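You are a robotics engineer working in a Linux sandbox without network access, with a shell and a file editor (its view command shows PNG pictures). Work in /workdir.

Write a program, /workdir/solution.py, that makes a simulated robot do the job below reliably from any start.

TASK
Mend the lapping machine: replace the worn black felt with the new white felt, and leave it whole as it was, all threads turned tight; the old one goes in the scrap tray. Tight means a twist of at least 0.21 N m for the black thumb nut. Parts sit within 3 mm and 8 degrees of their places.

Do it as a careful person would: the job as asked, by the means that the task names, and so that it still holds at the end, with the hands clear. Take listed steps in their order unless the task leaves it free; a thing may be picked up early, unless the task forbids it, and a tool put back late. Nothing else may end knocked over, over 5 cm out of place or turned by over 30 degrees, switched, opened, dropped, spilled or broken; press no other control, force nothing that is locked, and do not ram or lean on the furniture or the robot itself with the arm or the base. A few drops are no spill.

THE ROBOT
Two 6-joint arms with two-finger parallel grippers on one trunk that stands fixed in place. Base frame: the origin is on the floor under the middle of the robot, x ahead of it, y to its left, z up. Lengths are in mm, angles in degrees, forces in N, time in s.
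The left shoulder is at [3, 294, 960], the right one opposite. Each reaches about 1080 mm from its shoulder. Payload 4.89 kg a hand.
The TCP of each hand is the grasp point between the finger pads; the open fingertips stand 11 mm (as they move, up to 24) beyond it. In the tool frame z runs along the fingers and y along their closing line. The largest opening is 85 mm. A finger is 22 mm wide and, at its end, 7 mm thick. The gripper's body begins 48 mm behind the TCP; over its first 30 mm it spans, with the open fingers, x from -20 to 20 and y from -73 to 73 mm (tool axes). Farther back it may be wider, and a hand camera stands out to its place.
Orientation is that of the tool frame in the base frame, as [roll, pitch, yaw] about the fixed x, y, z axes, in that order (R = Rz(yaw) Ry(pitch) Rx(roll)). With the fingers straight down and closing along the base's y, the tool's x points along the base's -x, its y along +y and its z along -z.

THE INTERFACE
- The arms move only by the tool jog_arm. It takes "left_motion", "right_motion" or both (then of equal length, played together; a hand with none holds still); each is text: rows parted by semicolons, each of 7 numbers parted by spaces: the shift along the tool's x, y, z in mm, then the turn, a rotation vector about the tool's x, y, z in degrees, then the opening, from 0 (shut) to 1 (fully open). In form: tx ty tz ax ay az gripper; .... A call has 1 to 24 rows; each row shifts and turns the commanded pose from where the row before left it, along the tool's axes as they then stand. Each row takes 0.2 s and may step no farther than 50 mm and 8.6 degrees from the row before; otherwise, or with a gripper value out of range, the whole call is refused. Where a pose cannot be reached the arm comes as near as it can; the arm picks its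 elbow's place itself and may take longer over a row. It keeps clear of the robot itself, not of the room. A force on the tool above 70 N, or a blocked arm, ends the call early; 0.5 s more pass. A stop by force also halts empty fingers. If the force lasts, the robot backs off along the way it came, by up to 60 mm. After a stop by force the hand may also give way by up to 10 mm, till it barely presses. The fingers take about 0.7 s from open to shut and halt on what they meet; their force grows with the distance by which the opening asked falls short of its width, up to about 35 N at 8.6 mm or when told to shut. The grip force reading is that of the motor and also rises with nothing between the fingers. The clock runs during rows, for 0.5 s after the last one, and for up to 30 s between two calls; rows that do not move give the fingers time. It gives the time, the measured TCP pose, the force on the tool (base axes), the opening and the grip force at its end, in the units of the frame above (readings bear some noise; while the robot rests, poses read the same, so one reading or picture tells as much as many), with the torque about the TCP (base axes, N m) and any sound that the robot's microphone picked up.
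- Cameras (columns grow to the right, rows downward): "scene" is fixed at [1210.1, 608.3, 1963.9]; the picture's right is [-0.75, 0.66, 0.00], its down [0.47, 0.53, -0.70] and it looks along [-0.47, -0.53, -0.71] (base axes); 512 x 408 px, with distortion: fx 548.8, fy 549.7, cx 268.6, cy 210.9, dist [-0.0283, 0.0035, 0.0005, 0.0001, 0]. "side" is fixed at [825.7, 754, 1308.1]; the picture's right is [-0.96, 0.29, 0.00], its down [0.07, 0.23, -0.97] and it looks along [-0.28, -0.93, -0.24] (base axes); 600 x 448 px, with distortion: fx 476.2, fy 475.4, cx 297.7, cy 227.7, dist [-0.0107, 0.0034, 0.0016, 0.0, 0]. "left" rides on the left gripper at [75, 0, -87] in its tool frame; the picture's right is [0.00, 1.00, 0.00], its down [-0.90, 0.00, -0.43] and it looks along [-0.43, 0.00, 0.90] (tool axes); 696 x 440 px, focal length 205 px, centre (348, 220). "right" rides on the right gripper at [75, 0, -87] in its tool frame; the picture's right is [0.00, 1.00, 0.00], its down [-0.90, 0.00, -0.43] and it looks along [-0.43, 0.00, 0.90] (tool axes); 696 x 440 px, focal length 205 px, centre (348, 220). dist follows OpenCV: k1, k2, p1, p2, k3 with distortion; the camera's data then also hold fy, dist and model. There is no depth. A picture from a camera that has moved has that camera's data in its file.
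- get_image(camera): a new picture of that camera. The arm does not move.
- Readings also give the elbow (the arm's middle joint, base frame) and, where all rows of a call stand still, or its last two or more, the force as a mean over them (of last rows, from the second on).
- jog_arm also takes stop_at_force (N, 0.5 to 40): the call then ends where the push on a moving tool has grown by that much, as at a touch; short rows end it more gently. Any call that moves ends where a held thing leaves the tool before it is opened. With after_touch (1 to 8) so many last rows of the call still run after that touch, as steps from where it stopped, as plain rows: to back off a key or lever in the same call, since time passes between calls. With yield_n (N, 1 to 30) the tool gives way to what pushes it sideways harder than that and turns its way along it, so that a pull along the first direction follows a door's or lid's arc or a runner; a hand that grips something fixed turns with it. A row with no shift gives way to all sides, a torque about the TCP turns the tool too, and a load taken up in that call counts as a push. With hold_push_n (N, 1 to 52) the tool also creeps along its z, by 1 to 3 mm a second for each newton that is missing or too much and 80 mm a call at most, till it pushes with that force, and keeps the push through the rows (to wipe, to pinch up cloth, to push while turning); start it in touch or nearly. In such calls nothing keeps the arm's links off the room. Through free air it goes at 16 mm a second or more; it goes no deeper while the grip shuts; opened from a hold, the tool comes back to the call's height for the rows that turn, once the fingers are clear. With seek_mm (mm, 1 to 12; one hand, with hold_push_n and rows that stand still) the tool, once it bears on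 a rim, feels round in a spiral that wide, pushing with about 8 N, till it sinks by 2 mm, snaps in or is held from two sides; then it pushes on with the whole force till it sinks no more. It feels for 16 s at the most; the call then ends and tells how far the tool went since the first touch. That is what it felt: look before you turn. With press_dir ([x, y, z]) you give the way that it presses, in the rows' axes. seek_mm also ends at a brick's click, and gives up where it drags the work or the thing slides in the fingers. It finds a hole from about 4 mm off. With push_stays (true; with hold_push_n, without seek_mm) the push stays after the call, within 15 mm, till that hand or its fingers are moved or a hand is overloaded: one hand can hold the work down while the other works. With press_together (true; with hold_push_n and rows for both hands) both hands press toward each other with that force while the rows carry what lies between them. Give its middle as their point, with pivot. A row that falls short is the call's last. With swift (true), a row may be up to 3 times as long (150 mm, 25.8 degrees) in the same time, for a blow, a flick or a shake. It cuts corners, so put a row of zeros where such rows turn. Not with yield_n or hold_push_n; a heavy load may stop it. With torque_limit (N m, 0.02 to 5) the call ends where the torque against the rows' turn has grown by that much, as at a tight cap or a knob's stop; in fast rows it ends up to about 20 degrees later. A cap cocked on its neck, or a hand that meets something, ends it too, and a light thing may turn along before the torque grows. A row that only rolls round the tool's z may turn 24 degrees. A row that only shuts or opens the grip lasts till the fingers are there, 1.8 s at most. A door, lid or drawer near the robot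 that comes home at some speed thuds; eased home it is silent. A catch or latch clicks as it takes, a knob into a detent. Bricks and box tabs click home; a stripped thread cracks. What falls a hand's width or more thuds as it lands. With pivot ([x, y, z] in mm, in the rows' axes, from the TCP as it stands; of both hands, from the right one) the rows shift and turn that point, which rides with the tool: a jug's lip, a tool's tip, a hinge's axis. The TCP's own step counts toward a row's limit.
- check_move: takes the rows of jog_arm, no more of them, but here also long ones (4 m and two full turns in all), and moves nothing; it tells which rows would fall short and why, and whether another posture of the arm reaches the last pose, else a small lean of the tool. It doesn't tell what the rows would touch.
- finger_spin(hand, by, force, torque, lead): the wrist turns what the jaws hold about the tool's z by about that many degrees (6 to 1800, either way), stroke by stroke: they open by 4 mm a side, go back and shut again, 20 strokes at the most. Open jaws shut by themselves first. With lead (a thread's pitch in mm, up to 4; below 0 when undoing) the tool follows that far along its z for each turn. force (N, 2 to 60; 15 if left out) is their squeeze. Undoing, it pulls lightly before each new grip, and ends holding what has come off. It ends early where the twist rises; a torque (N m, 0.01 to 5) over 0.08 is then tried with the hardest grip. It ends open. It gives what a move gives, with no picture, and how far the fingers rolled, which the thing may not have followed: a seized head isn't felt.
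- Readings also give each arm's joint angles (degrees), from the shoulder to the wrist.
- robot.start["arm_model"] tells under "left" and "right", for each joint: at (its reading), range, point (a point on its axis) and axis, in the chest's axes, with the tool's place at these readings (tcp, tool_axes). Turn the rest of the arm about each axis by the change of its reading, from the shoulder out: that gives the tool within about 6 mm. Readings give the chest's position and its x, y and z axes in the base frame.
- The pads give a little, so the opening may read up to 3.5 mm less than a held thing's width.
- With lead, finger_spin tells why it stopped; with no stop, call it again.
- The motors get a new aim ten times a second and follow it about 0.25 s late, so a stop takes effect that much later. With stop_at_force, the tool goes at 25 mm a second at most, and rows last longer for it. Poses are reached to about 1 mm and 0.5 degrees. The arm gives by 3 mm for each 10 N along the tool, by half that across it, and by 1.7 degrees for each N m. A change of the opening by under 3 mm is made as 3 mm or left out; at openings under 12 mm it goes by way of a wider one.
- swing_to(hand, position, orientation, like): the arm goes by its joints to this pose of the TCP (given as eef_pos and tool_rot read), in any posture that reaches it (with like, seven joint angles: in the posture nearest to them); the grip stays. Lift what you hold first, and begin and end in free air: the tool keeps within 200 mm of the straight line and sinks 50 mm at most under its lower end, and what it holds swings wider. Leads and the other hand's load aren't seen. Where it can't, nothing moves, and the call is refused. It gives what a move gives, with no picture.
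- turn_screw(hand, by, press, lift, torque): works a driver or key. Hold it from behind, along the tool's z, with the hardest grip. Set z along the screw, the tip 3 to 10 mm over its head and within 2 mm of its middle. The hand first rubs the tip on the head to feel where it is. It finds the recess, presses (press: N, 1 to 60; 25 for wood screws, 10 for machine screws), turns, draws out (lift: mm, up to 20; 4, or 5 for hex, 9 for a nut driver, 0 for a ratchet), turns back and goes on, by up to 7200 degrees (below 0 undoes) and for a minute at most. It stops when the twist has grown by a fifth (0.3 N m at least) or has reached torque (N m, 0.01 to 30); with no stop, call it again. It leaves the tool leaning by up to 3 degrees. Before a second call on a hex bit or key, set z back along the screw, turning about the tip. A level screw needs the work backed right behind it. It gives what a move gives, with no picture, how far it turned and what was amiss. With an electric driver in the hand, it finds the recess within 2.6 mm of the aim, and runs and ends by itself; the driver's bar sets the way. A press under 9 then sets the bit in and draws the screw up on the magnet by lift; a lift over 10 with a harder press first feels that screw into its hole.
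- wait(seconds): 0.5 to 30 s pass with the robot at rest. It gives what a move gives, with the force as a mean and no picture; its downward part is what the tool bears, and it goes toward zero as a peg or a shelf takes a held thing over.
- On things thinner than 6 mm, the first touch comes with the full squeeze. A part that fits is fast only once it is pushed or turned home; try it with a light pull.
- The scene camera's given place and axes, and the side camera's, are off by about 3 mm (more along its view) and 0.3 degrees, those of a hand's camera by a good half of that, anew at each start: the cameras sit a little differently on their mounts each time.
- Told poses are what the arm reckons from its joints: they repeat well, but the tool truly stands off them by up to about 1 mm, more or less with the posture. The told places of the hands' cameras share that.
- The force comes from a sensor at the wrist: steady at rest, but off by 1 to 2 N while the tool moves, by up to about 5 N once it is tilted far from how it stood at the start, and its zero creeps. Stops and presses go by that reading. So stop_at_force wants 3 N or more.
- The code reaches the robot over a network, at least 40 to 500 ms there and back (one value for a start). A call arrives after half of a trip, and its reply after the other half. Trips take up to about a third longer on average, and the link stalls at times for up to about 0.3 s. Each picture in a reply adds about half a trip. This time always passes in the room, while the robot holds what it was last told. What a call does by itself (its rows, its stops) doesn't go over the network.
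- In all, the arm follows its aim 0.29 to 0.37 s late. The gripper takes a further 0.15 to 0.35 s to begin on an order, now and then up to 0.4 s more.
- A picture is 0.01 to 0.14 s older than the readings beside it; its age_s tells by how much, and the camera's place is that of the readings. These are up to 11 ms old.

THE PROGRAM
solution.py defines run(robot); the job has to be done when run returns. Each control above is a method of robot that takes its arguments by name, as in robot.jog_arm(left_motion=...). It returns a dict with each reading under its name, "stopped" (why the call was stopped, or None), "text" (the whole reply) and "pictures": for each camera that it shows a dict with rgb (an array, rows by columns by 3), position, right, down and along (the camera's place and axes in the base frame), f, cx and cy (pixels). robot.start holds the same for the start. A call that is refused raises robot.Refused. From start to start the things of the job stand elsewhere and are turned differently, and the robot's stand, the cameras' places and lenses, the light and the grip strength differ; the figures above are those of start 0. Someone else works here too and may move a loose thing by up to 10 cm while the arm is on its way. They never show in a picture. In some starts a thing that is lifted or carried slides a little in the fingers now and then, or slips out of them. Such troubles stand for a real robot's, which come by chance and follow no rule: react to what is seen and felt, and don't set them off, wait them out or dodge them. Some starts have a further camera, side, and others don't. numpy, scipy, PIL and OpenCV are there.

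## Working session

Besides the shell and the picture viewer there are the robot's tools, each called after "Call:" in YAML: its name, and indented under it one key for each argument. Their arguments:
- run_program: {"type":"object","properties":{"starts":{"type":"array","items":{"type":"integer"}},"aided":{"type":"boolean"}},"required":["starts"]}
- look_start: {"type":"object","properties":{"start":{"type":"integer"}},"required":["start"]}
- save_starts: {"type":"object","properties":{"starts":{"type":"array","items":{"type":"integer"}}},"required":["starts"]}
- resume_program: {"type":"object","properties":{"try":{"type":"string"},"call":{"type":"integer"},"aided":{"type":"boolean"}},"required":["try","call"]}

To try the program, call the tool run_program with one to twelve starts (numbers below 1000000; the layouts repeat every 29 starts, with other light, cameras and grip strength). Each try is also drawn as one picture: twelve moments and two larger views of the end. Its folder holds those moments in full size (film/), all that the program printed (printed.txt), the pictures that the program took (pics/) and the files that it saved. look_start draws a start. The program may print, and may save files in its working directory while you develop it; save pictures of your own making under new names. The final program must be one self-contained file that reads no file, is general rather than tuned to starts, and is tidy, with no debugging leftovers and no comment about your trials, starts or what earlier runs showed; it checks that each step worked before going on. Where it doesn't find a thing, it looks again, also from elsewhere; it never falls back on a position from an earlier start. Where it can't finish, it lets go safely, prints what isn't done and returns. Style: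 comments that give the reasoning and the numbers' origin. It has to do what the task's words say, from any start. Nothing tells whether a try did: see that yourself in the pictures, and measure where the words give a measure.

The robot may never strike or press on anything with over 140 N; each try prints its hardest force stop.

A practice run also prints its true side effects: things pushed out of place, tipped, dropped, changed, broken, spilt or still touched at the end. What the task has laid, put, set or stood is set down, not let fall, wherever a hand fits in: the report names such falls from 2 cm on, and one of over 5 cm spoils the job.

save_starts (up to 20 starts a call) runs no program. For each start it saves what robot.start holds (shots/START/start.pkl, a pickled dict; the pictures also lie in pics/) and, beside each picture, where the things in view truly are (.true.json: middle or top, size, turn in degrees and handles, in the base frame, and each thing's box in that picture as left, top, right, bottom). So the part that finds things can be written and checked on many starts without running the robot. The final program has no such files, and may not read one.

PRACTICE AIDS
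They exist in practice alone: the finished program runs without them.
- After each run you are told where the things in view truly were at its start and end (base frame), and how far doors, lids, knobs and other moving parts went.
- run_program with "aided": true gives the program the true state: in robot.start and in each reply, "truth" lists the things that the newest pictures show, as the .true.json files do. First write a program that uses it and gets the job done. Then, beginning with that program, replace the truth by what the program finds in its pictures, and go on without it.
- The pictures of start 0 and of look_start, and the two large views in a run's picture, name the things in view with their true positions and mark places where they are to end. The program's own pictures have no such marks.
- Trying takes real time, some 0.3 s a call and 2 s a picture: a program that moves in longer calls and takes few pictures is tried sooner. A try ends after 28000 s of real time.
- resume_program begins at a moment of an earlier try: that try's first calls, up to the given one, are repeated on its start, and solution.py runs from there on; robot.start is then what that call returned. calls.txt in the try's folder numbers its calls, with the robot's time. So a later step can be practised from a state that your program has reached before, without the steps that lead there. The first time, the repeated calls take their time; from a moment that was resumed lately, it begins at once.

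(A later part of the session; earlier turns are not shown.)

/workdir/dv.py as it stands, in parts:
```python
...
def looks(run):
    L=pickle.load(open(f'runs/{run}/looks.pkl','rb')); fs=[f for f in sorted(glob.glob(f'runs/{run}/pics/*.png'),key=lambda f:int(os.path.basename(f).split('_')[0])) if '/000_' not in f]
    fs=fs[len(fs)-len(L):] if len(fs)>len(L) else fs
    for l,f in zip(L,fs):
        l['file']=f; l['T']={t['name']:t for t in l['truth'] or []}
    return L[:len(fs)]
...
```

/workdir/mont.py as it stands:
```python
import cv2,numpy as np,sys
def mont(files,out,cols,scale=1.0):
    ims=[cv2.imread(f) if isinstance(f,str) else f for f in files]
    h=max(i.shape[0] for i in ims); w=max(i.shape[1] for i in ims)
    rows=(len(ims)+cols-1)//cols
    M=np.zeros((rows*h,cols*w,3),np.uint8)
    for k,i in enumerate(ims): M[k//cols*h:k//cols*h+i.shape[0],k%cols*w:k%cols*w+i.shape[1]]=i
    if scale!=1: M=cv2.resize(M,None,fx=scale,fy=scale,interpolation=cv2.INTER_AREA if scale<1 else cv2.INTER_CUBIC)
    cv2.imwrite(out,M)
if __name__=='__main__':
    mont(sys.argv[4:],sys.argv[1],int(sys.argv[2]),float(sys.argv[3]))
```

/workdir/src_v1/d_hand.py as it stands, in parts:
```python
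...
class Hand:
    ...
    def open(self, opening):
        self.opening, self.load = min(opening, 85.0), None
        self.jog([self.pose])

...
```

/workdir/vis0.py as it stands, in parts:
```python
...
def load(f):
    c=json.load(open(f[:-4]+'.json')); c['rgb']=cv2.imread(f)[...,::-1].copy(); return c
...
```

Call:
run_program:
  starts: [53,54,55,56]
  aided: true

```text
start 53: the program ran to its end; ended at 2145 s after 914 calls; force stops 0; side effects: none; picture: runs/022_start53/film.png
truly, at the start (base frame, mm): lapping machine middle [704.0, -274.0, 1022.0], turned -115.0 degrees; white felt middle [777.0, -98.0, 947.0], turned -104.0 degrees; yellow cotton mop middle [704.0, -274.0, 1059.0], turned -115.0 degrees; clamp flange middle [704.0, -274.0, 1071.0], turned -115.0 degrees; black thumb nut middle [704.0, -274.0, 1083.0], turned -115.0 degrees; red spindle cap middle [704.0, -274.0, 1104.0], turned -115.0 degrees; worn black felt middle [704.0, -274.0, 1029.0], turned -115.0 degrees; scrap tray top [681.0, 25.0, 944.0], turned -67.0 degrees
truly, at the end (base frame, mm): lapping machine middle [704.0, -274.0, 1022.0], turned -115.0 degrees; white felt middle [704.0, -274.0, 1029.0], turned -68.0 degrees; yellow cotton mop middle [705.0, -274.0, 1059.0], turned -115.0 degrees; clamp flange middle [705.0, -274.0, 1071.0], turned -52.0 degrees; black thumb nut middle [704.0, -274.0, 1083.0], turned -13.0 degrees; red spindle cap middle [704.0, -274.0, 1104.0], turned 15.0 degrees; worn black felt middle [681.0, 28.0, 951.0], turned -51.0 degrees; scrap tray top [681.0, 25.0, 944.0], turned -67.0 degrees; scrap tray middle [681.0, 25.0, 952.0], turned -67.0 degrees; bench scale tare button middle [884.0, -90.0, 959.0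], slid to -0.0 (shut 0.0, open 2.0); polishing cloth middle [958.0, -247.0, 941.0], its own corners [[858.0, -143.0, 941.0], [852.0, -341.0, 941.0], [1051.0, -347.0, 941.0], [1057.0, -150.0, 941.0]], 100% lying open; bench scale middle [970.0, -35.0, 949.0], turned -90.0 degrees; ink pad middle [935.0, 113.0, 948.0], turned -90.0 degrees
truly, parts that move: bench scale tare button slides from 0 (shut) to 2 (open) mm: -0 at the start, -0 to -0 on the way, -0 at the end; second drawer slides from 0 (shut) to 475 (open) mm: 0 at the start, 0 to 0 on the way, 0 at the end
the yellow cotton mop did not come to rest where it should; looking again
INJECTED drop; looking again
  acer seen 0 true 180 off 0 sc 0.24
INJECTED drop; looking again
  ange seen 0 true 0 off 1 sc 0.17
   nut seen 0 true 0 off 1 sc 0.37 (flipping)
   nut seen 0 true 0 off 1 sc 0.40 (flipping)
   nut seen 90 true 90 off 0 sc 0.37 (flipping)
   nut seen 90 true 90 off 1 sc 0.37 (flipping)
   nut seen 180 true 180 off 1 sc 0.41 (flipping)
INJECTED flip; looking again
   nut seen 180 true 180 off 1 sc 0.41
   nut seen 90 true 90 off 1 sc 0.36
   nut seen 90 true 90 off 1 sc 0.39
   nut seen 0 true 0 off 1 sc 0.37
INJECTED drop; looking again
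   nut seen 0 true 0 off 1 sc 0.32
   cap seen 0 true 0 off 1 sc 0.28 (flipping)
   cap seen 90 true 90 off 0 sc 0.32 (flipping)
   cap seen 90 true 90 off 1 sc 0.31 (flipping)
   cap seen 180 true 180 off 1 sc 0.30 (flipping)
INJECTED flip; looking again
   cap seen 180 true 180 off 1 sc 0.30
   cap seen 90 true 90 off 0 sc 0.32
   cap seen 90 true 90 off 1 sc 0.31
   cap seen 0 true 0 off 0 sc 0.30
INJECTED drop; looking again
   cap seen 90 true 90 off 1 sc 0.31
   cap seen 90 true 91 off 1 sc 0.34
   cap seen 90 true 90 off 6 sc 0.16
   cap seen 90 true 90 off 0 sc 0.32
   cap seen 90 true 90 off 1 sc 0.30
   cap seen 0 true 0 off 1 sc 0.28
calls 914

start 54: the program ran to its end; ended at 1632 s after 554 calls; force stops 0; side effects: none; picture: runs/022_start54/film.png
truly, at the start (base frame, mm): lapping machine middle [668.0, -266.0, 1022.0], turned -84.0 degrees; white felt middle [692.0, -91.0, 947.0], turned -92.0 degrees; yellow cotton mop middle [668.0, -266.0, 1059.0], turned -84.0 degrees; clamp flange middle [668.0, -266.0, 1071.0], turned -84.0 degrees; black thumb nut middle [668.0, -266.0, 1083.0], turned -84.0 degrees; red spindle cap middle [668.0, -266.0, 1104.0], turned -84.0 degrees; worn black felt middle [668.0, -266.0, 1029.0], turned -84.0 degrees; scrap tray top [726.0, 80.0, 944.0], turned -86.0 degrees
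truly, at the end (base frame, mm): lapping machine middle [668.0, -266.0, 1022.0], turned -84.0 degrees; white felt middle [668.0, -266.0, 1029.0], turned -107.0 degrees; yellow cotton mop middle [668.0, -265.0, 1059.0], turned -84.0 degrees; clamp flange middle [668.0, -266.0, 1071.0], turned 163.0 degrees; black thumb nut middle [671.0, -192.0, 955.0], turned 1.0 degrees; red spindle cap middle [570.0, -220.0, 948.0], turned -76.0 degrees; worn black felt middle [726.0, 80.0, 951.0], turned -37.0 degrees; scrap tray top [726.0, 80.0, 944.0], turned -86.0 degrees; bench scale tare button middle [834.0, -90.0, 959.0], slid to -0.0 (shut 0.0, open 2.0); scrap tray middle [726.0, 80.0, 952.0], turned -86.0 degrees; polishing cloth middle [908.0, -247.0, 941.0], its own corners [[808.0, -143.0, 941.0], [802.0, -341.0, 941.0], [1001.0, -347.0, 941.0], [1007.0, -150.0, 941.0]], 100% lying open; bench scale middle [920.0, -35.0, 949.0], turned -90.0 degrees; ink pad middle [885.0, 113.0, 948.0], turned -90.0 degrees
truly, parts that move: bench scale tare button slides from 0 (shut) to 2 (open) mm: -0 at the start, -0 to -0 on the way, -0 at the end
INJECTED drop; looking again
  acer seen 0 true 0 off 1 sc 0.27
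INJECTED drop; looking again
  ange seen 0 true 0 off 1 sc 0.22
   nut seen 0 true 0 off 1 sc 0.42 (flipping)
   nut seen 90 true 90 off 1 sc 0.42 (flipping)
   nut seen 90 true 90 off 0 sc 0.39 (flipping)
   nut seen 180 true 180 off 1 sc 0.44 (flipping)
INJECTED flip; looking again
   nut seen 180 true 180 off 1 sc 0.44
   nut seen 90 true 90 off 1 sc 0.41
   nut seen 90 true 90 off 1 sc 0.40
   nut seen 0 true 0 off 1 sc 0.40
INJECTED drop; looking again
   nut seen 90 true 90 off 217 sc 0.10
the black thumb nut is not where it seemed to be; looking again
   nut seen 90 true 90 off 216 sc 0.10
the black thumb nut is not where it seemed to be; looking again
   nut seen 90 true 90 off 226 sc 0.09
the black thumb nut is not where it seemed to be; looking again
   nut seen 90 true 90 off 227 sc 0.14
the black thumb nut has tumbled to where the hand cannot turn it; looking again
   nut seen 90 true 90 off 218 sc 0.13
the black thumb nut has tumbled to where the hand cannot turn it; looking again
Stopped: all attempts with the black thumb nut have failed. Still to do: fit the black thumb nut, fit the red spindle cap.
calls 554

start 55: the program ran to its end; ended at 1561 s after 590 calls; force stops 0; side effects: none; picture: runs/022_start55/film.png
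truly, at the start (base frame, mm): lapping machine middle [767.0, -128.0, 1022.0], turned -84.0 degrees; white felt middle [757.0, -12.0, 947.0], turned -113.0 degrees; brass spacer middle [767.0, -128.0, 1044.0], turned -84.0 degrees; yellow cotton mop middle [767.0, -128.0, 1059.0], turned -84.0 degrees; clamp flange middle [767.0, -128.0, 1071.0], turned -84.0 degrees; black thumb nut middle [767.0, -128.0, 1083.0], turned -84.0 degrees; red spindle cap middle [767.0, -128.0, 1104.0], turned -84.0 degrees; worn black felt middle [767.0, -128.0, 1029.0], turned -84.0 degrees; scrap tray top [723.0, 118.0, 944.0], turned -99.0 degrees
truly, at the end (base frame, mm): lapping machine middle [767.0, -128.0, 1022.0], turned -84.0 degrees; white felt middle [767.0, -127.0, 1029.0], turned -56.0 degrees; brass spacer middle [766.0, -127.0, 1044.0], turned 141.0 degrees; yellow cotton mop middle [767.0, -127.0, 1059.0], turned -88.0 degrees; clamp flange middle [767.0, -127.0, 1071.0], turned 84.0 degrees; black thumb nut middle [687.0, -69.0, 955.0], turned 3.0 degrees; red spindle cap middle [771.0, -269.0, 948.0], turned -96.0 degrees; worn black felt middle [724.0, 119.0, 951.0], turned -69.0 degrees; scrap tray top [723.0, 118.0, 944.0], turned -99.0 degrees; scrap tray middle [723.0, 118.0, 952.0], turned -99.0 degrees; bench scale tare button middle [884.0, -40.0, 959.0], slid to -0.0 (shut 0.0, open 2.0); ink pad middle [935.0, 163.0, 948.0], turned -90.0 degrees; bench scale middle [970.0, 15.0, 949.0], turned -90.0 degrees; tan leather gift tag middle [875.0, 265.0, 941.0], turned -90.0 degrees; polishing cloth middle [958.0, -197.0, 941.0], its own corners [[858.0, -93.0, 941.0], [852.0, -291.0, 941.0], [1051.0, -297.0, 941.0], [1057.0, -100.0, 941.0]], 100%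 lying open; pink leather gift tag middle [927.0, 265.0, 941.0], turned -90.0 degrees
truly, parts that move: bench scale tare button slides from 0 (shut) to 2 (open) mm: -0 at the start, -0 to -0 on the way, -0 at the end
the brass spacer has slipped out of the fingers; looking again
INJECTED drop; looking again
  acer seen 0 true 0 off 1 sc 0.29
INJECTED drop; looking again
  ange seen 0 true 0 off 1 sc 0.17
   nut seen 0 true 0 off 1 sc 0.43 (flipping)
   nut seen 90 true 90 off 0 sc 0.42 (flipping)
   nut seen 90 true 90 off 1 sc 0.43 (flipping)
   nut seen 180 true 180 off 1 sc 0.49 (flipping)
INJECTED flip; looking again
   nut seen 180 true 180 off 1 sc 0.49
   nut seen 90 true 90 off 1 sc 0.41
   nut seen 90 true 90 off 1 sc 0.44
   nut seen 0 true 0 off 1 sc 0.46
INJECTED drop; looking again
   nut seen 90 true 90 off 206 sc 0.12
the black thumb nut has tumbled to where the hand cannot turn it; looking again
   nut seen 90 true 90 off 206 sc 0.12
the black thumb nut has tumbled to where the hand cannot turn it; looking again
   nut seen 90 true 90 off 206 sc 0.12
the black thumb nut has tumbled to where the hand cannot turn it; looking again
   nut seen 90 true 90 off 206 sc 0.12
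the black thumb nut has tumbled to where the hand cannot turn it; looking again
   nut seen 90 true 90 off 206 sc 0.12
the black thumb nut has tumbled to where the hand cannot turn it; looking again
Stopped: all attempts with the black thumb nut have failed. Still to do: fit the black thumb nut, fit the red spindle cap.
calls 590

start 56: the program ran to its end; ended at 1926 s after 779 calls; force stops 0; side effects: none; picture: runs/022_start56/film.png
truly, at the start (base frame, mm): lapping machine middle [775.0, -97.0, 1022.0], turned -108.0 degrees; white felt middle [796.0, 12.0, 947.0], turned -111.0 degrees; brass spacer middle [775.0, -97.0, 1044.0], turned -108.0 degrees; yellow cotton mop middle [775.0, -97.0, 1059.0], turned -108.0 degrees; clamp flange middle [775.0, -97.0, 1071.0], turned -108.0 degrees; black thumb nut middle [775.0, -97.0, 1083.0], turned -108.0 degrees; red spindle cap middle [775.0, -97.0, 1104.0], turned -108.0 degrees; worn black felt middle [775.0, -97.0, 1029.0], turned -108.0 degrees; scrap tray top [698.0, 182.0, 944.0], turned -94.0 degrees
truly, at the end (base frame, mm): lapping machine middle [775.0, -97.0, 1022.0], turned -108.0 degrees; white felt middle [775.0, -97.0, 1029.0], turned -31.0 degrees; brass spacer middle [775.0, -97.0, 1044.0], turned -55.0 degrees; yellow cotton mop middle [776.0, -97.0, 1059.0], turned -104.0 degrees; clamp flange middle [775.0, -97.0, 1071.0], turned -4.0 degrees; black thumb nut middle [775.0, -97.0, 1083.0], turned -152.0 degrees; red spindle cap middle [704.0, -56.0, 948.0], turned -146.0 degrees; worn black felt middle [700.0, 184.0, 951.0], turned -88.0 degrees; scrap tray top [698.0, 182.0, 944.0], turned -94.0 degrees; scrap tray middle [698.0, 182.0, 952.0],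 turned -94.0 degrees; bench scale tare button middle [934.0, 10.0, 959.0], slid to -0.0 (shut 0.0, open 2.0); ink pad middle [985.0, 213.0, 948.0], turned -90.0 degrees; bench scale middle [1020.0, 65.0, 949.0], turned -90.0 degrees; tan leather gift tag middle [925.0, 315.0, 941.0], turned -90.0 degrees; polishing cloth middle [1008.0, -147.0, 941.0], its own corners [[908.0, -43.0, 941.0], [902.0, -241.0, 941.0], [1101.0, -247.0, 941.0], [1107.0, -50.0, 941.0]], 100% lying open; pink leather gift tag middle [977.0, 315.0, 941.0], turned -90.0 degrees
truly, parts that move: bench scale tare button slides from 0 (shut) to 2 (open) mm: -0 at the start, -0 to -0 on the way, -0 at the end
the brass spacer has slipped out of the fingers; looking again
INJECTED drop; looking again
  acer seen 90 true 90 off 2 sc 0.26
  acer seen 0 true 0 off 2 sc 0.20
INJECTED drop; looking again
  ange seen 0 true 0 off 1 sc 0.18
   nut seen 0 true 0 off 1 sc 0.40 (flipping)
   nut seen 90 true 90 off 2 sc 0.42 (flipping)
   nut seen 90 true 90 off 1 sc 0.40 (flipping)
   nut seen 180 true 180 off 1 sc 0.46 (flipping)
INJECTED flip; looking again
   nut seen 180 true 180 off 1 sc 0.46
   nut seen 90 true 90 off 1 sc 0.41
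   nut seen 90 true 90 off 2 sc 0.39
   nut seen 0 true 0 off 1 sc 0.44
INJECTED drop; looking again
   nut seen 0 true 0 off 1 sc 0.43
   cap seen 0 true 0 off 1 sc 0.29 (flipping)
   cap seen 90 true 90 off 1 sc 0.33 (flipping)
   cap seen 90 true 90 off 1 sc 0.33 (flipping)
   cap seen 90 true 90 off 11 sc 0.04 (flipping)
the red spindle cap is not where it seemed to be; looking again
   cap seen 90 true 90 off 2 sc 0.32
the red spindle cap has tumbled to where the hand cannot turn it; looking again
   cap seen 90 true 90 off 2 sc 0.32
the red spindle cap has tumbled to where the hand cannot turn it; looking again
   cap seen 90 true 90 off 1 sc 0.31
the red spindle cap has tumbled to where the hand cannot turn it; looking again
   cap seen 90 true 90 off 2 sc 0.31
the red spindle cap has tumbled to where the hand cannot turn it; looking again
the red spindle cap was not found; looking again
the red spindle cap was not found; looking again
Stopped: all attempts with the red spindle cap have failed. Still to do: fit the red spindle cap.
calls 779
```

```bash
cd /workdir && grep -B9 -A12 '!! set_down' runs/022_start53/log.txt | cut -c1-200 | grep -v route; echo ------; grep -n 'TRUE red\|find_posture cap\|= turning cap\|^!! [rs]' runs/022_start56/log.txt | tail -32 | cut -c1-170; echo -----; for s in 55 56; do grep -B4 -A22 'left the tool' runs/022_start$s/log.txt | grep '#\|TRUE' | cut -c1-150 | head -12; done
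```

```text
   #122 t240 r3  [702.4, -221.4, 1150.2] j6 -1 F [-1.0, -0.2, 0.1] Mz 0.0 w 57.9  
   #123 t241 r4  [706.8, -170.5, 1108.6] j6 -16 F [-0.4, -0.4, -0.1] Mz 0.01 w 57.9  
   #124 t243 r5  [669.9, -99.2, 1002.8] j6 -30 F [0.4, 0.1, 0.2] Mz 0.01 w 57.9  
> set_down mop [ 670.   -100.    961.1    46.46    0.  ]
   #125 t245 r6 {'stop_at_force': 7} [670.1, -99.2, 974.7] j6 -30 F [-0.4, 0.5, 0.9] Mz 0.01 w 57.9 hand): the force on the tool changed by as muc 
   #126 t246 r1 {'stop_at_force': 7} [670.1, -99.2, 974.5] j6 -30 F [-1.0, 0.5, 3.5] Mz 0.0 w 57.9  
   #127 t247 r9 {'stop_at_force': 4.5} [670.1, -99.2, 974.6] j6 -30 F [-0.2, 0.8, 0.8] Mz 0.0 w 57.9 hand): the force on the tool changed by as muc 
   #128 t248 r10 {'stop_at_force': 4.5} [670.1, -99.3, 974.5] j6 -30 F [-0.4, 0.2, 1.6] Mz 0.02 w 57.9 hand): the force on the tool changed by as muc 
!! set_down the yellow cotton mop did not come to rest where it should
!! park the yellow cotton mop did not come to rest where it should
> recover mop
> back_off
   #129 t250 r7 {'stop_at_force': 12} [669.6, -99.2, 1008.2] j6 -30 F [0.0, 0.3, -0.4] Mz -0.01 w 57.9  
> survey None
   #130 t252 r6  [669.8, -99.4, 1153.8] j6 0 F [-0.7, 0.4, -0.6] Mz -0.02 w 57.9  
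   #131 look right
      TRUE yellow cotton mop [669.0, -99.0, 1140.0] yaw -99.0 tilt 1
> check_machine .
  = find_round plate [ 704.89 -274.68 1002.  ] 130 -> ([ 704.49 -274.78 1002.  ] 0.50) (0.1s)
  = check_machine -> True (0.1s)
------
7:      TRUE red spindle cap [775.0, -97.0, 1104.0] yaw -108.0 tilt 0
110:      TRUE red spindle cap [740.0, -220.0, 948.0] yaw -96.0 tilt 0
1114:  = find_posture cap [ 740.5 -220.5  940. ] -> ([ 739.9 -220.8  940. ] [-0. -0. -1.] 0.29) (2.3s)
1115:  = turning cap [-0. -0. -1.] -> ([ 729.95 -220.18  967.32   -3.57   45.  ] [676.45 -21.52 957.97 100.89 -45.  ] (cap [ 0.6   0.   26.01] -45)) (2.7s)
1142:      TRUE red spindle cap [680.0, -40.0, 948.0] yaw 11.0 tilt 90
1152:  = find_posture cap [680.02 -40.16 940.  ] -> ([679.72 -41.36 940.  ] [ 0.17 -0.98 -0.  ] 0.33) (0.8s)
1153:  = turning cap [ 0.17 -0.98 -0.  ] -> ([678.72 -37.85 968.63 -74.    15.  ] [713.31  28.45 968.63 154.94  15.  ] (cap [ 3.88  0.   28.59] 15)) (0.4s)
1179:      TRUE red spindle cap [710.0, 30.0, 948.0] yaw -114.0 tilt 90
1191:  = find_posture cap [709.93  30.04 940.  ] -> ([709.63  29.14 940.  ] [-0.94  0.34  0.  ] 0.33) (0.7s)
1192:  = turning cap [-0.94  0.34  0.  ] -> ([699.95  31.55 967.32 -14.    45.  ] [676.35 -21.03 958.47 100.89 -45.  ] (cap [ 0.6   0.   26.72] -45)) (3.3s)
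1218:      TRUE red spindle cap [704.0, -56.0, 948.0] yaw -146.0 tilt 90
1228:  = find_posture cap [679.99 -40.18 940.  ] -> ([693.49 -52.78 940.  ] [ 0.94 -0.34 -0.  ] 0.04) (1.0s)
1229:!! stand_up the red spindle cap is not where it seemed to be
1266:  = find_posture cap [704. -60. 940.] -> ([704.  -57.6 940. ] [-0.5   0.87  0.  ] 0.32) (0.8s)
1268:!! stand_up the red spindle cap has tumbled to where the hand cannot turn it
1269:!! recover the red spindle cap has tumbled to where the hand cannot turn it
1305:  = find_posture cap [704. -60. 940.] -> ([703.7 -57.6 940. ] [-0.5   0.87  0.  ] 0.32) (1.0s)
1307:!! stand_up the red spindle cap has tumbled to where the hand cannot turn it
1308:!! recover the red spindle cap has tumbled to where the hand cannot turn it
1344:  = find_posture cap [704. -60. 940.] -> ([703.7 -57.3 940. ] [-0.5   0.87  0.  ] 0.31) (0.7s)
1346:!! stand_up the red spindle cap has tumbled to where the hand cannot turn it
1347:!! recover the red spindle cap has tumbled to where the hand cannot turn it
1524:  = find_posture cap [704. -60. 940.] -> ([704.  -57.6 940. ] [-0.5   0.87  0.  ] 0.31) (0.8s)
1526:!! stand_up the red spindle cap has tumbled to where the hand cannot turn it
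1527:!! recover the red spindle cap has tumbled to where the hand cannot turn it
1689:!! survey the red spindle cap was not found
1690:!! recover the red spindle cap was not found
1853:!! survey the red spindle cap was not found
1854:!! recover the red spindle cap was not found
-----
   #137 t299 r18 {'stop_at_force': 5} [766.6, -127.9, 1062.7] j6 0 F [-0.2, -0.2, 0.4] Mz -0.01 w 38.4  
   #138 t301 r1  [766.5, -127.8, 1062.7] j6 0 F [-0.4, -0.1, 0.1] Mz -0.01 w 23.6  
   #139 t303 r18 {'stop_at_force': 14} [766.5, -127.7, 1077.9] j6 0 F [-1.0, -0.1, -0.5] Mz 0.0 w 8.0 hand): the held thing left the tool; the comma 
   #140 t304 r1  [766.5, -127.7, 1077.9] j6 0 F [-0.2, 0.2, -0.4] Mz 0.0 w 37.6  
   #141 t308 r15 {'stop_at_force': 12} [766.6, -127.9, 1148.6] j6 0 F [-0.4, 0.4, -0.3] Mz -0.01 w 37.6  
   #142 t310 r1  [766.5, -128.0, 1154.3] j6 0 F [-0.4, 0.3, -0.6] Mz -0.01 w 85.2  
   #143 look right
   #144 t318 r24  [766.9, -128.2, 1154.3] j6 120 F [-0.6, 0.3, 0.0] Mz -0.03 w 85.2  
   #145 look right
   #136 t274 r18 {'stop_at_force': 5} [775.5, -96.9, 1062.5] j6 0 F [0.4, -0.7, 0.4] Mz 0.01 w 38.1  
   #137 t276 r1  [775.6, -96.9, 1062.4] j6 0 F [0.1, -0.5, 0.3] Mz 0.0 w 23.7  
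   #138 t279 r18 {'stop_at_force': 14} [775.2, -97.2, 1132.6] j6 0 F [-0.3, -1.1, -0.3] Mz -0.01 w 0.0  hand): the held thing left the tool; the comm 
   #139 t281 r1  [775.3, -97.0, 1132.4] j6 0 F [0.4, -0.8, -0.1] Mz 0.0 w 38.1  
   #140 t282 r4 {'stop_at_force': 12} [775.3, -97.1, 1148.2] j6 0 F [0.6, -0.2, -0.2] Mz -0.01 w 38.1  
   #141 t284 r1  [775.5, -96.9, 1154.2] j6 0 F [0.5, -0.8, -0.3] Mz -0.01 w 85.1  
   #142 look right
   #143 t291 r24  [775.3, -97.1, 1154.3] j6 120 F [1.0, -0.4, 0.7] Mz 0.0 w 85.1  
   #144 look right
```

```bash
cd /workdir && for s in 54 55; do awk '/INJECTED drop/{n++} n>=3' runs/022_start$s/log.txt | grep -A400 'recover nut' | grep '^> search\|= search\|TRUE black\|find_posture' | cut -c1-120 | head -28 | awk '{printf "%s | ", $0} END{print ""}' | sed 's/> search//g; s/= search//g' ; done; grep '= parking\|TRUE' runs/022_start53/log.txt | head -32 | grep 'parking\|nut\|flange\|cap' | cut -c1-130
```

```text
      TRUE black thumb nut [671.0, -192.0, 955.0] yaw 1.0 tilt 90 |  (. .) nut 0.42 |    -> False (2.1s) |  (. . .) nut 0.42 |    -> False (3.8s) |  (. . . .) nut 0.42 |    -> False (3.0s) |  (. . . . .) nut 0.42 |    -> True (4.3s) |   = find_posture nut [810. -22. 940.] -> ([818.4 -32.8 940. ] [-1.  0.  0.] 0.10) (2.0s) |  (. . .) nut 0.42 |    -> False (3.0s) |  (. . . .) nut 0.42 |    -> False (3.7s) |  (. . . . .) nut 0.42 |    -> True (5.4s) |   = find_posture nut [812. -22. 940.] -> ([818.3 -34.3 940. ] [-1.  0.  0.] 0.10) (2.1s) |  (. . .) nut 0.42 |    -> False (2.9s) |  (. . . .) nut 0.42 |    -> False (3.3s) |  (. . . . .) nut 0.42 |    -> True (5.3s) |   = find_posture nut [810. -22. 940.] -> ([818.4 -21.1 940. ] [-1.  0.  0.] 0.09) (1.5s) |  (. . .) nut 0.42 |    -> False (2.2s) |  (. . . .) nut 0.42 |    -> True (2.7s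) | 
      TRUE black thumb nut [687.0, -69.0, 955.0] yaw 3.0 tilt 90 |  (. . .) nut 0.42 |    -> False (2.4s) |  (. . . .) nut 0.42 |    -> True (4.1s) |   = find_posture nut [862.  22. 940.] -> ([874.9  16.  940. ] [ 0.17  0.98 -0.  ] 0.12) (2.1s) |  (. .) nut 0.42 |    -> False (2.8s) |  (. . .) nut 0.42 |    -> False (2.9s) |  (. . . .) nut 0.42 |    -> True (3.7s) |   = find_posture nut [862.  22. 940.] -> ([874.6  16.  940. ] [ 0.17  0.98 -0.  ] 0.12) (2.1s) |  (. .) nut 0.42 |    -> False (1.8s) |  (. . .) nut 0.42 |    -> False (2.6s) |  (. . . .) nut 0.42 |    -> True (3.8s) |   = find_posture nut [862.  24. 940.] -> ([874.3  15.9 940. ] [ 0.17  0.98 -0.  ] 0.12) (1.5s) |  (. .) nut 0.42 |    -> False (1.4s) |  (. . .) nut 0.42 |    -> False (2.3s) |  (. . . .) nut 0.42 |    -> True (4.6s) |   = find_posture nut [862.  24. 940.] -> ([874.9  15.9 940. ] [ 0.17  0.98 -0.  ] 0.12) (1.5s) |  (. .) nut 0.42 | 
      TRUE clamp flange [704.0, -274.0, 1071.0] yaw -115.0 tilt 0
      TRUE black thumb nut [704.0, -274.0, 1083.0] yaw -115.0 tilt 0
      TRUE red spindle cap [704.0, -274.0, 1104.0] yaw -115.0 tilt 0
  = parking flange . list -> [ 630.   -180.    964.3    -9.68    0.  ] (2.1s)
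  = parking nut . list -> [ 740.   -150.    965.19   21.1     0.  ] (0.6s)
  = parking cap . list -> [ 790.  -170.   966.6    8.9    0. ] (2.3s)
  = parking mop . list -> [ 670.   -100.    961.1    46.46    0.  ] (1.0s)
  = parking spacer . list -> [ 830.   -210.    966.58    5.59    0.  ] (1.6s)
      TRUE red spindle cap [790.0, -169.0, 948.0] yaw -107.0 tilt 0
      TRUE black thumb nut [740.0, -149.0, 947.0] yaw -174.0 tilt 0
      TRUE clamp flange [629.0, -179.0, 945.0] yaw -126.0 tilt 0
```

```bash
cd /workdir && grep -A45 '!! set_down' runs/022_start53/log.txt | cut -c1-150 | grep -v route | tail -28; grep -n 'TRUE white' runs/022_start53/log.txt; python3 - <<'EOF'
import pickle,cv2,glob,re
from mont import mont
L=pickle.load(open('runs/022_start53/looks.pkl','rb'))
f=sorted(glob.glob('runs/022_start53/pics/*_right.png'),key=lambda s:int(re.findall(r'(\d+)_right',s)[0]))
k=[l['n'] for l in L].index(131); print(len(f),len(L),f[k:k+3])
mont([cv2.imread(x)[40:330,150:560] for x in f[k:k+3]],'v/m.png',3)
EOF
```

```text
  = find_round nut [ 741.  -149.1  940. ] 6 -> ([ 740.3 -149.2  940. ] 0.73) (0.0s)
  = find_round white [778. -98. 940.] 6 -> ([778. -98. 940.] 0.00) (0.0s)
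  = find_round cap [ 790.2 -168.9  940. ] 6 -> ([ 790.4 -169.3  940. ] 0.54) (0.0s)
  = find_tray -> ([682.  26.] 25.00 0.91) (1.2s)
   #132 t259 r24  [670.2, -99.2, 1153.4] j6 120 F [0.2, 0.6, -0.2] Mz 0.0 w 57.9  
   #133 look right
> check_machine .
  = find_round plate [ 704.89 -274.68 1002.  ] 130 -> ([ 704.89 -274.68 1002.  ] 0.00) (0.0s)
  = check_machine -> True (0.0s)
  = find_round white [778. -98. 940.] 6 -> ([778. -98. 940.] 0.00) (0.0s)
  = find_tray -> ([684.  24.] 20.00 0.93) (1.0s)
   #134 t266 r24  [670.1, -99.6, 1153.9] j6 -4 F [0.0, 0.2, 0.3] Mz 0.0 w 57.9  
   #135 t271 r23  [670.2, -99.2, 1153.6] j6 -120 F [0.1, 0.5, 0.1] Mz 0.0 w 57.9  
   #136 look right
> check_machine .
  = find_round plate [ 704.89 -274.68 1002.  ] 130 -> ([ 704.39 -274.78 1002.  ] 0.24) (0.1s)
  = check_machine -> True (0.1s)
  = find_round white [778. -98. 940.] 6 -> ([778. -98. 940.] 0.00) (0.0s)
  = find_tray -> ([684.  24.] 25.00 0.72) (1.1s)
   #137 t278 r24  [660.7, -144.2, 1153.8] j6 -0 F [-0.4, 0.4, -0.8] Mz 0.01 w 57.9  
   #138 look right
      TRUE yellow cotton mop [660.0, -143.0, 1140.0] yaw -102.0 tilt 1
> check_machine .
  = find_round plate [ 704.89 -274.68 1002.  ] 130 -> ([ 704.89 -274.68 1002.  ] 0.51) (0.1s)
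  = check_machine -> True (0.1s)
  = find_round white [778. -98. 940.] 6 -> ([778. -98. 940.] 0.00) (0.0s)
  = find_tray -> ([682.  26.] 25.00 0.95) (1.5s)
   #139 t282 r6  [583.1, -15.7, 1153.8] j6 0 F [-0.5, -0.5, -0.9] Mz 0.0 w 57.9  
2:      TRUE white felt [777.0, -98.0, 947.0] yaw -104.0 tilt 0
208:      TRUE white felt [716.0, -77.0, 947.0] yaw -111.0 tilt 0
451:      TRUE white felt [704.0, -274.0, 1128.0] yaw -68.0 tilt 0
489:      TRUE white felt [704.0, -274.0, 1029.0] yaw -68.0 tilt 0
141 140 ['runs/022_start53/pics/143_right.png', 'runs/022_start53/pics/158_right.png', 'runs/022_start53/pics/161_right.png']
```

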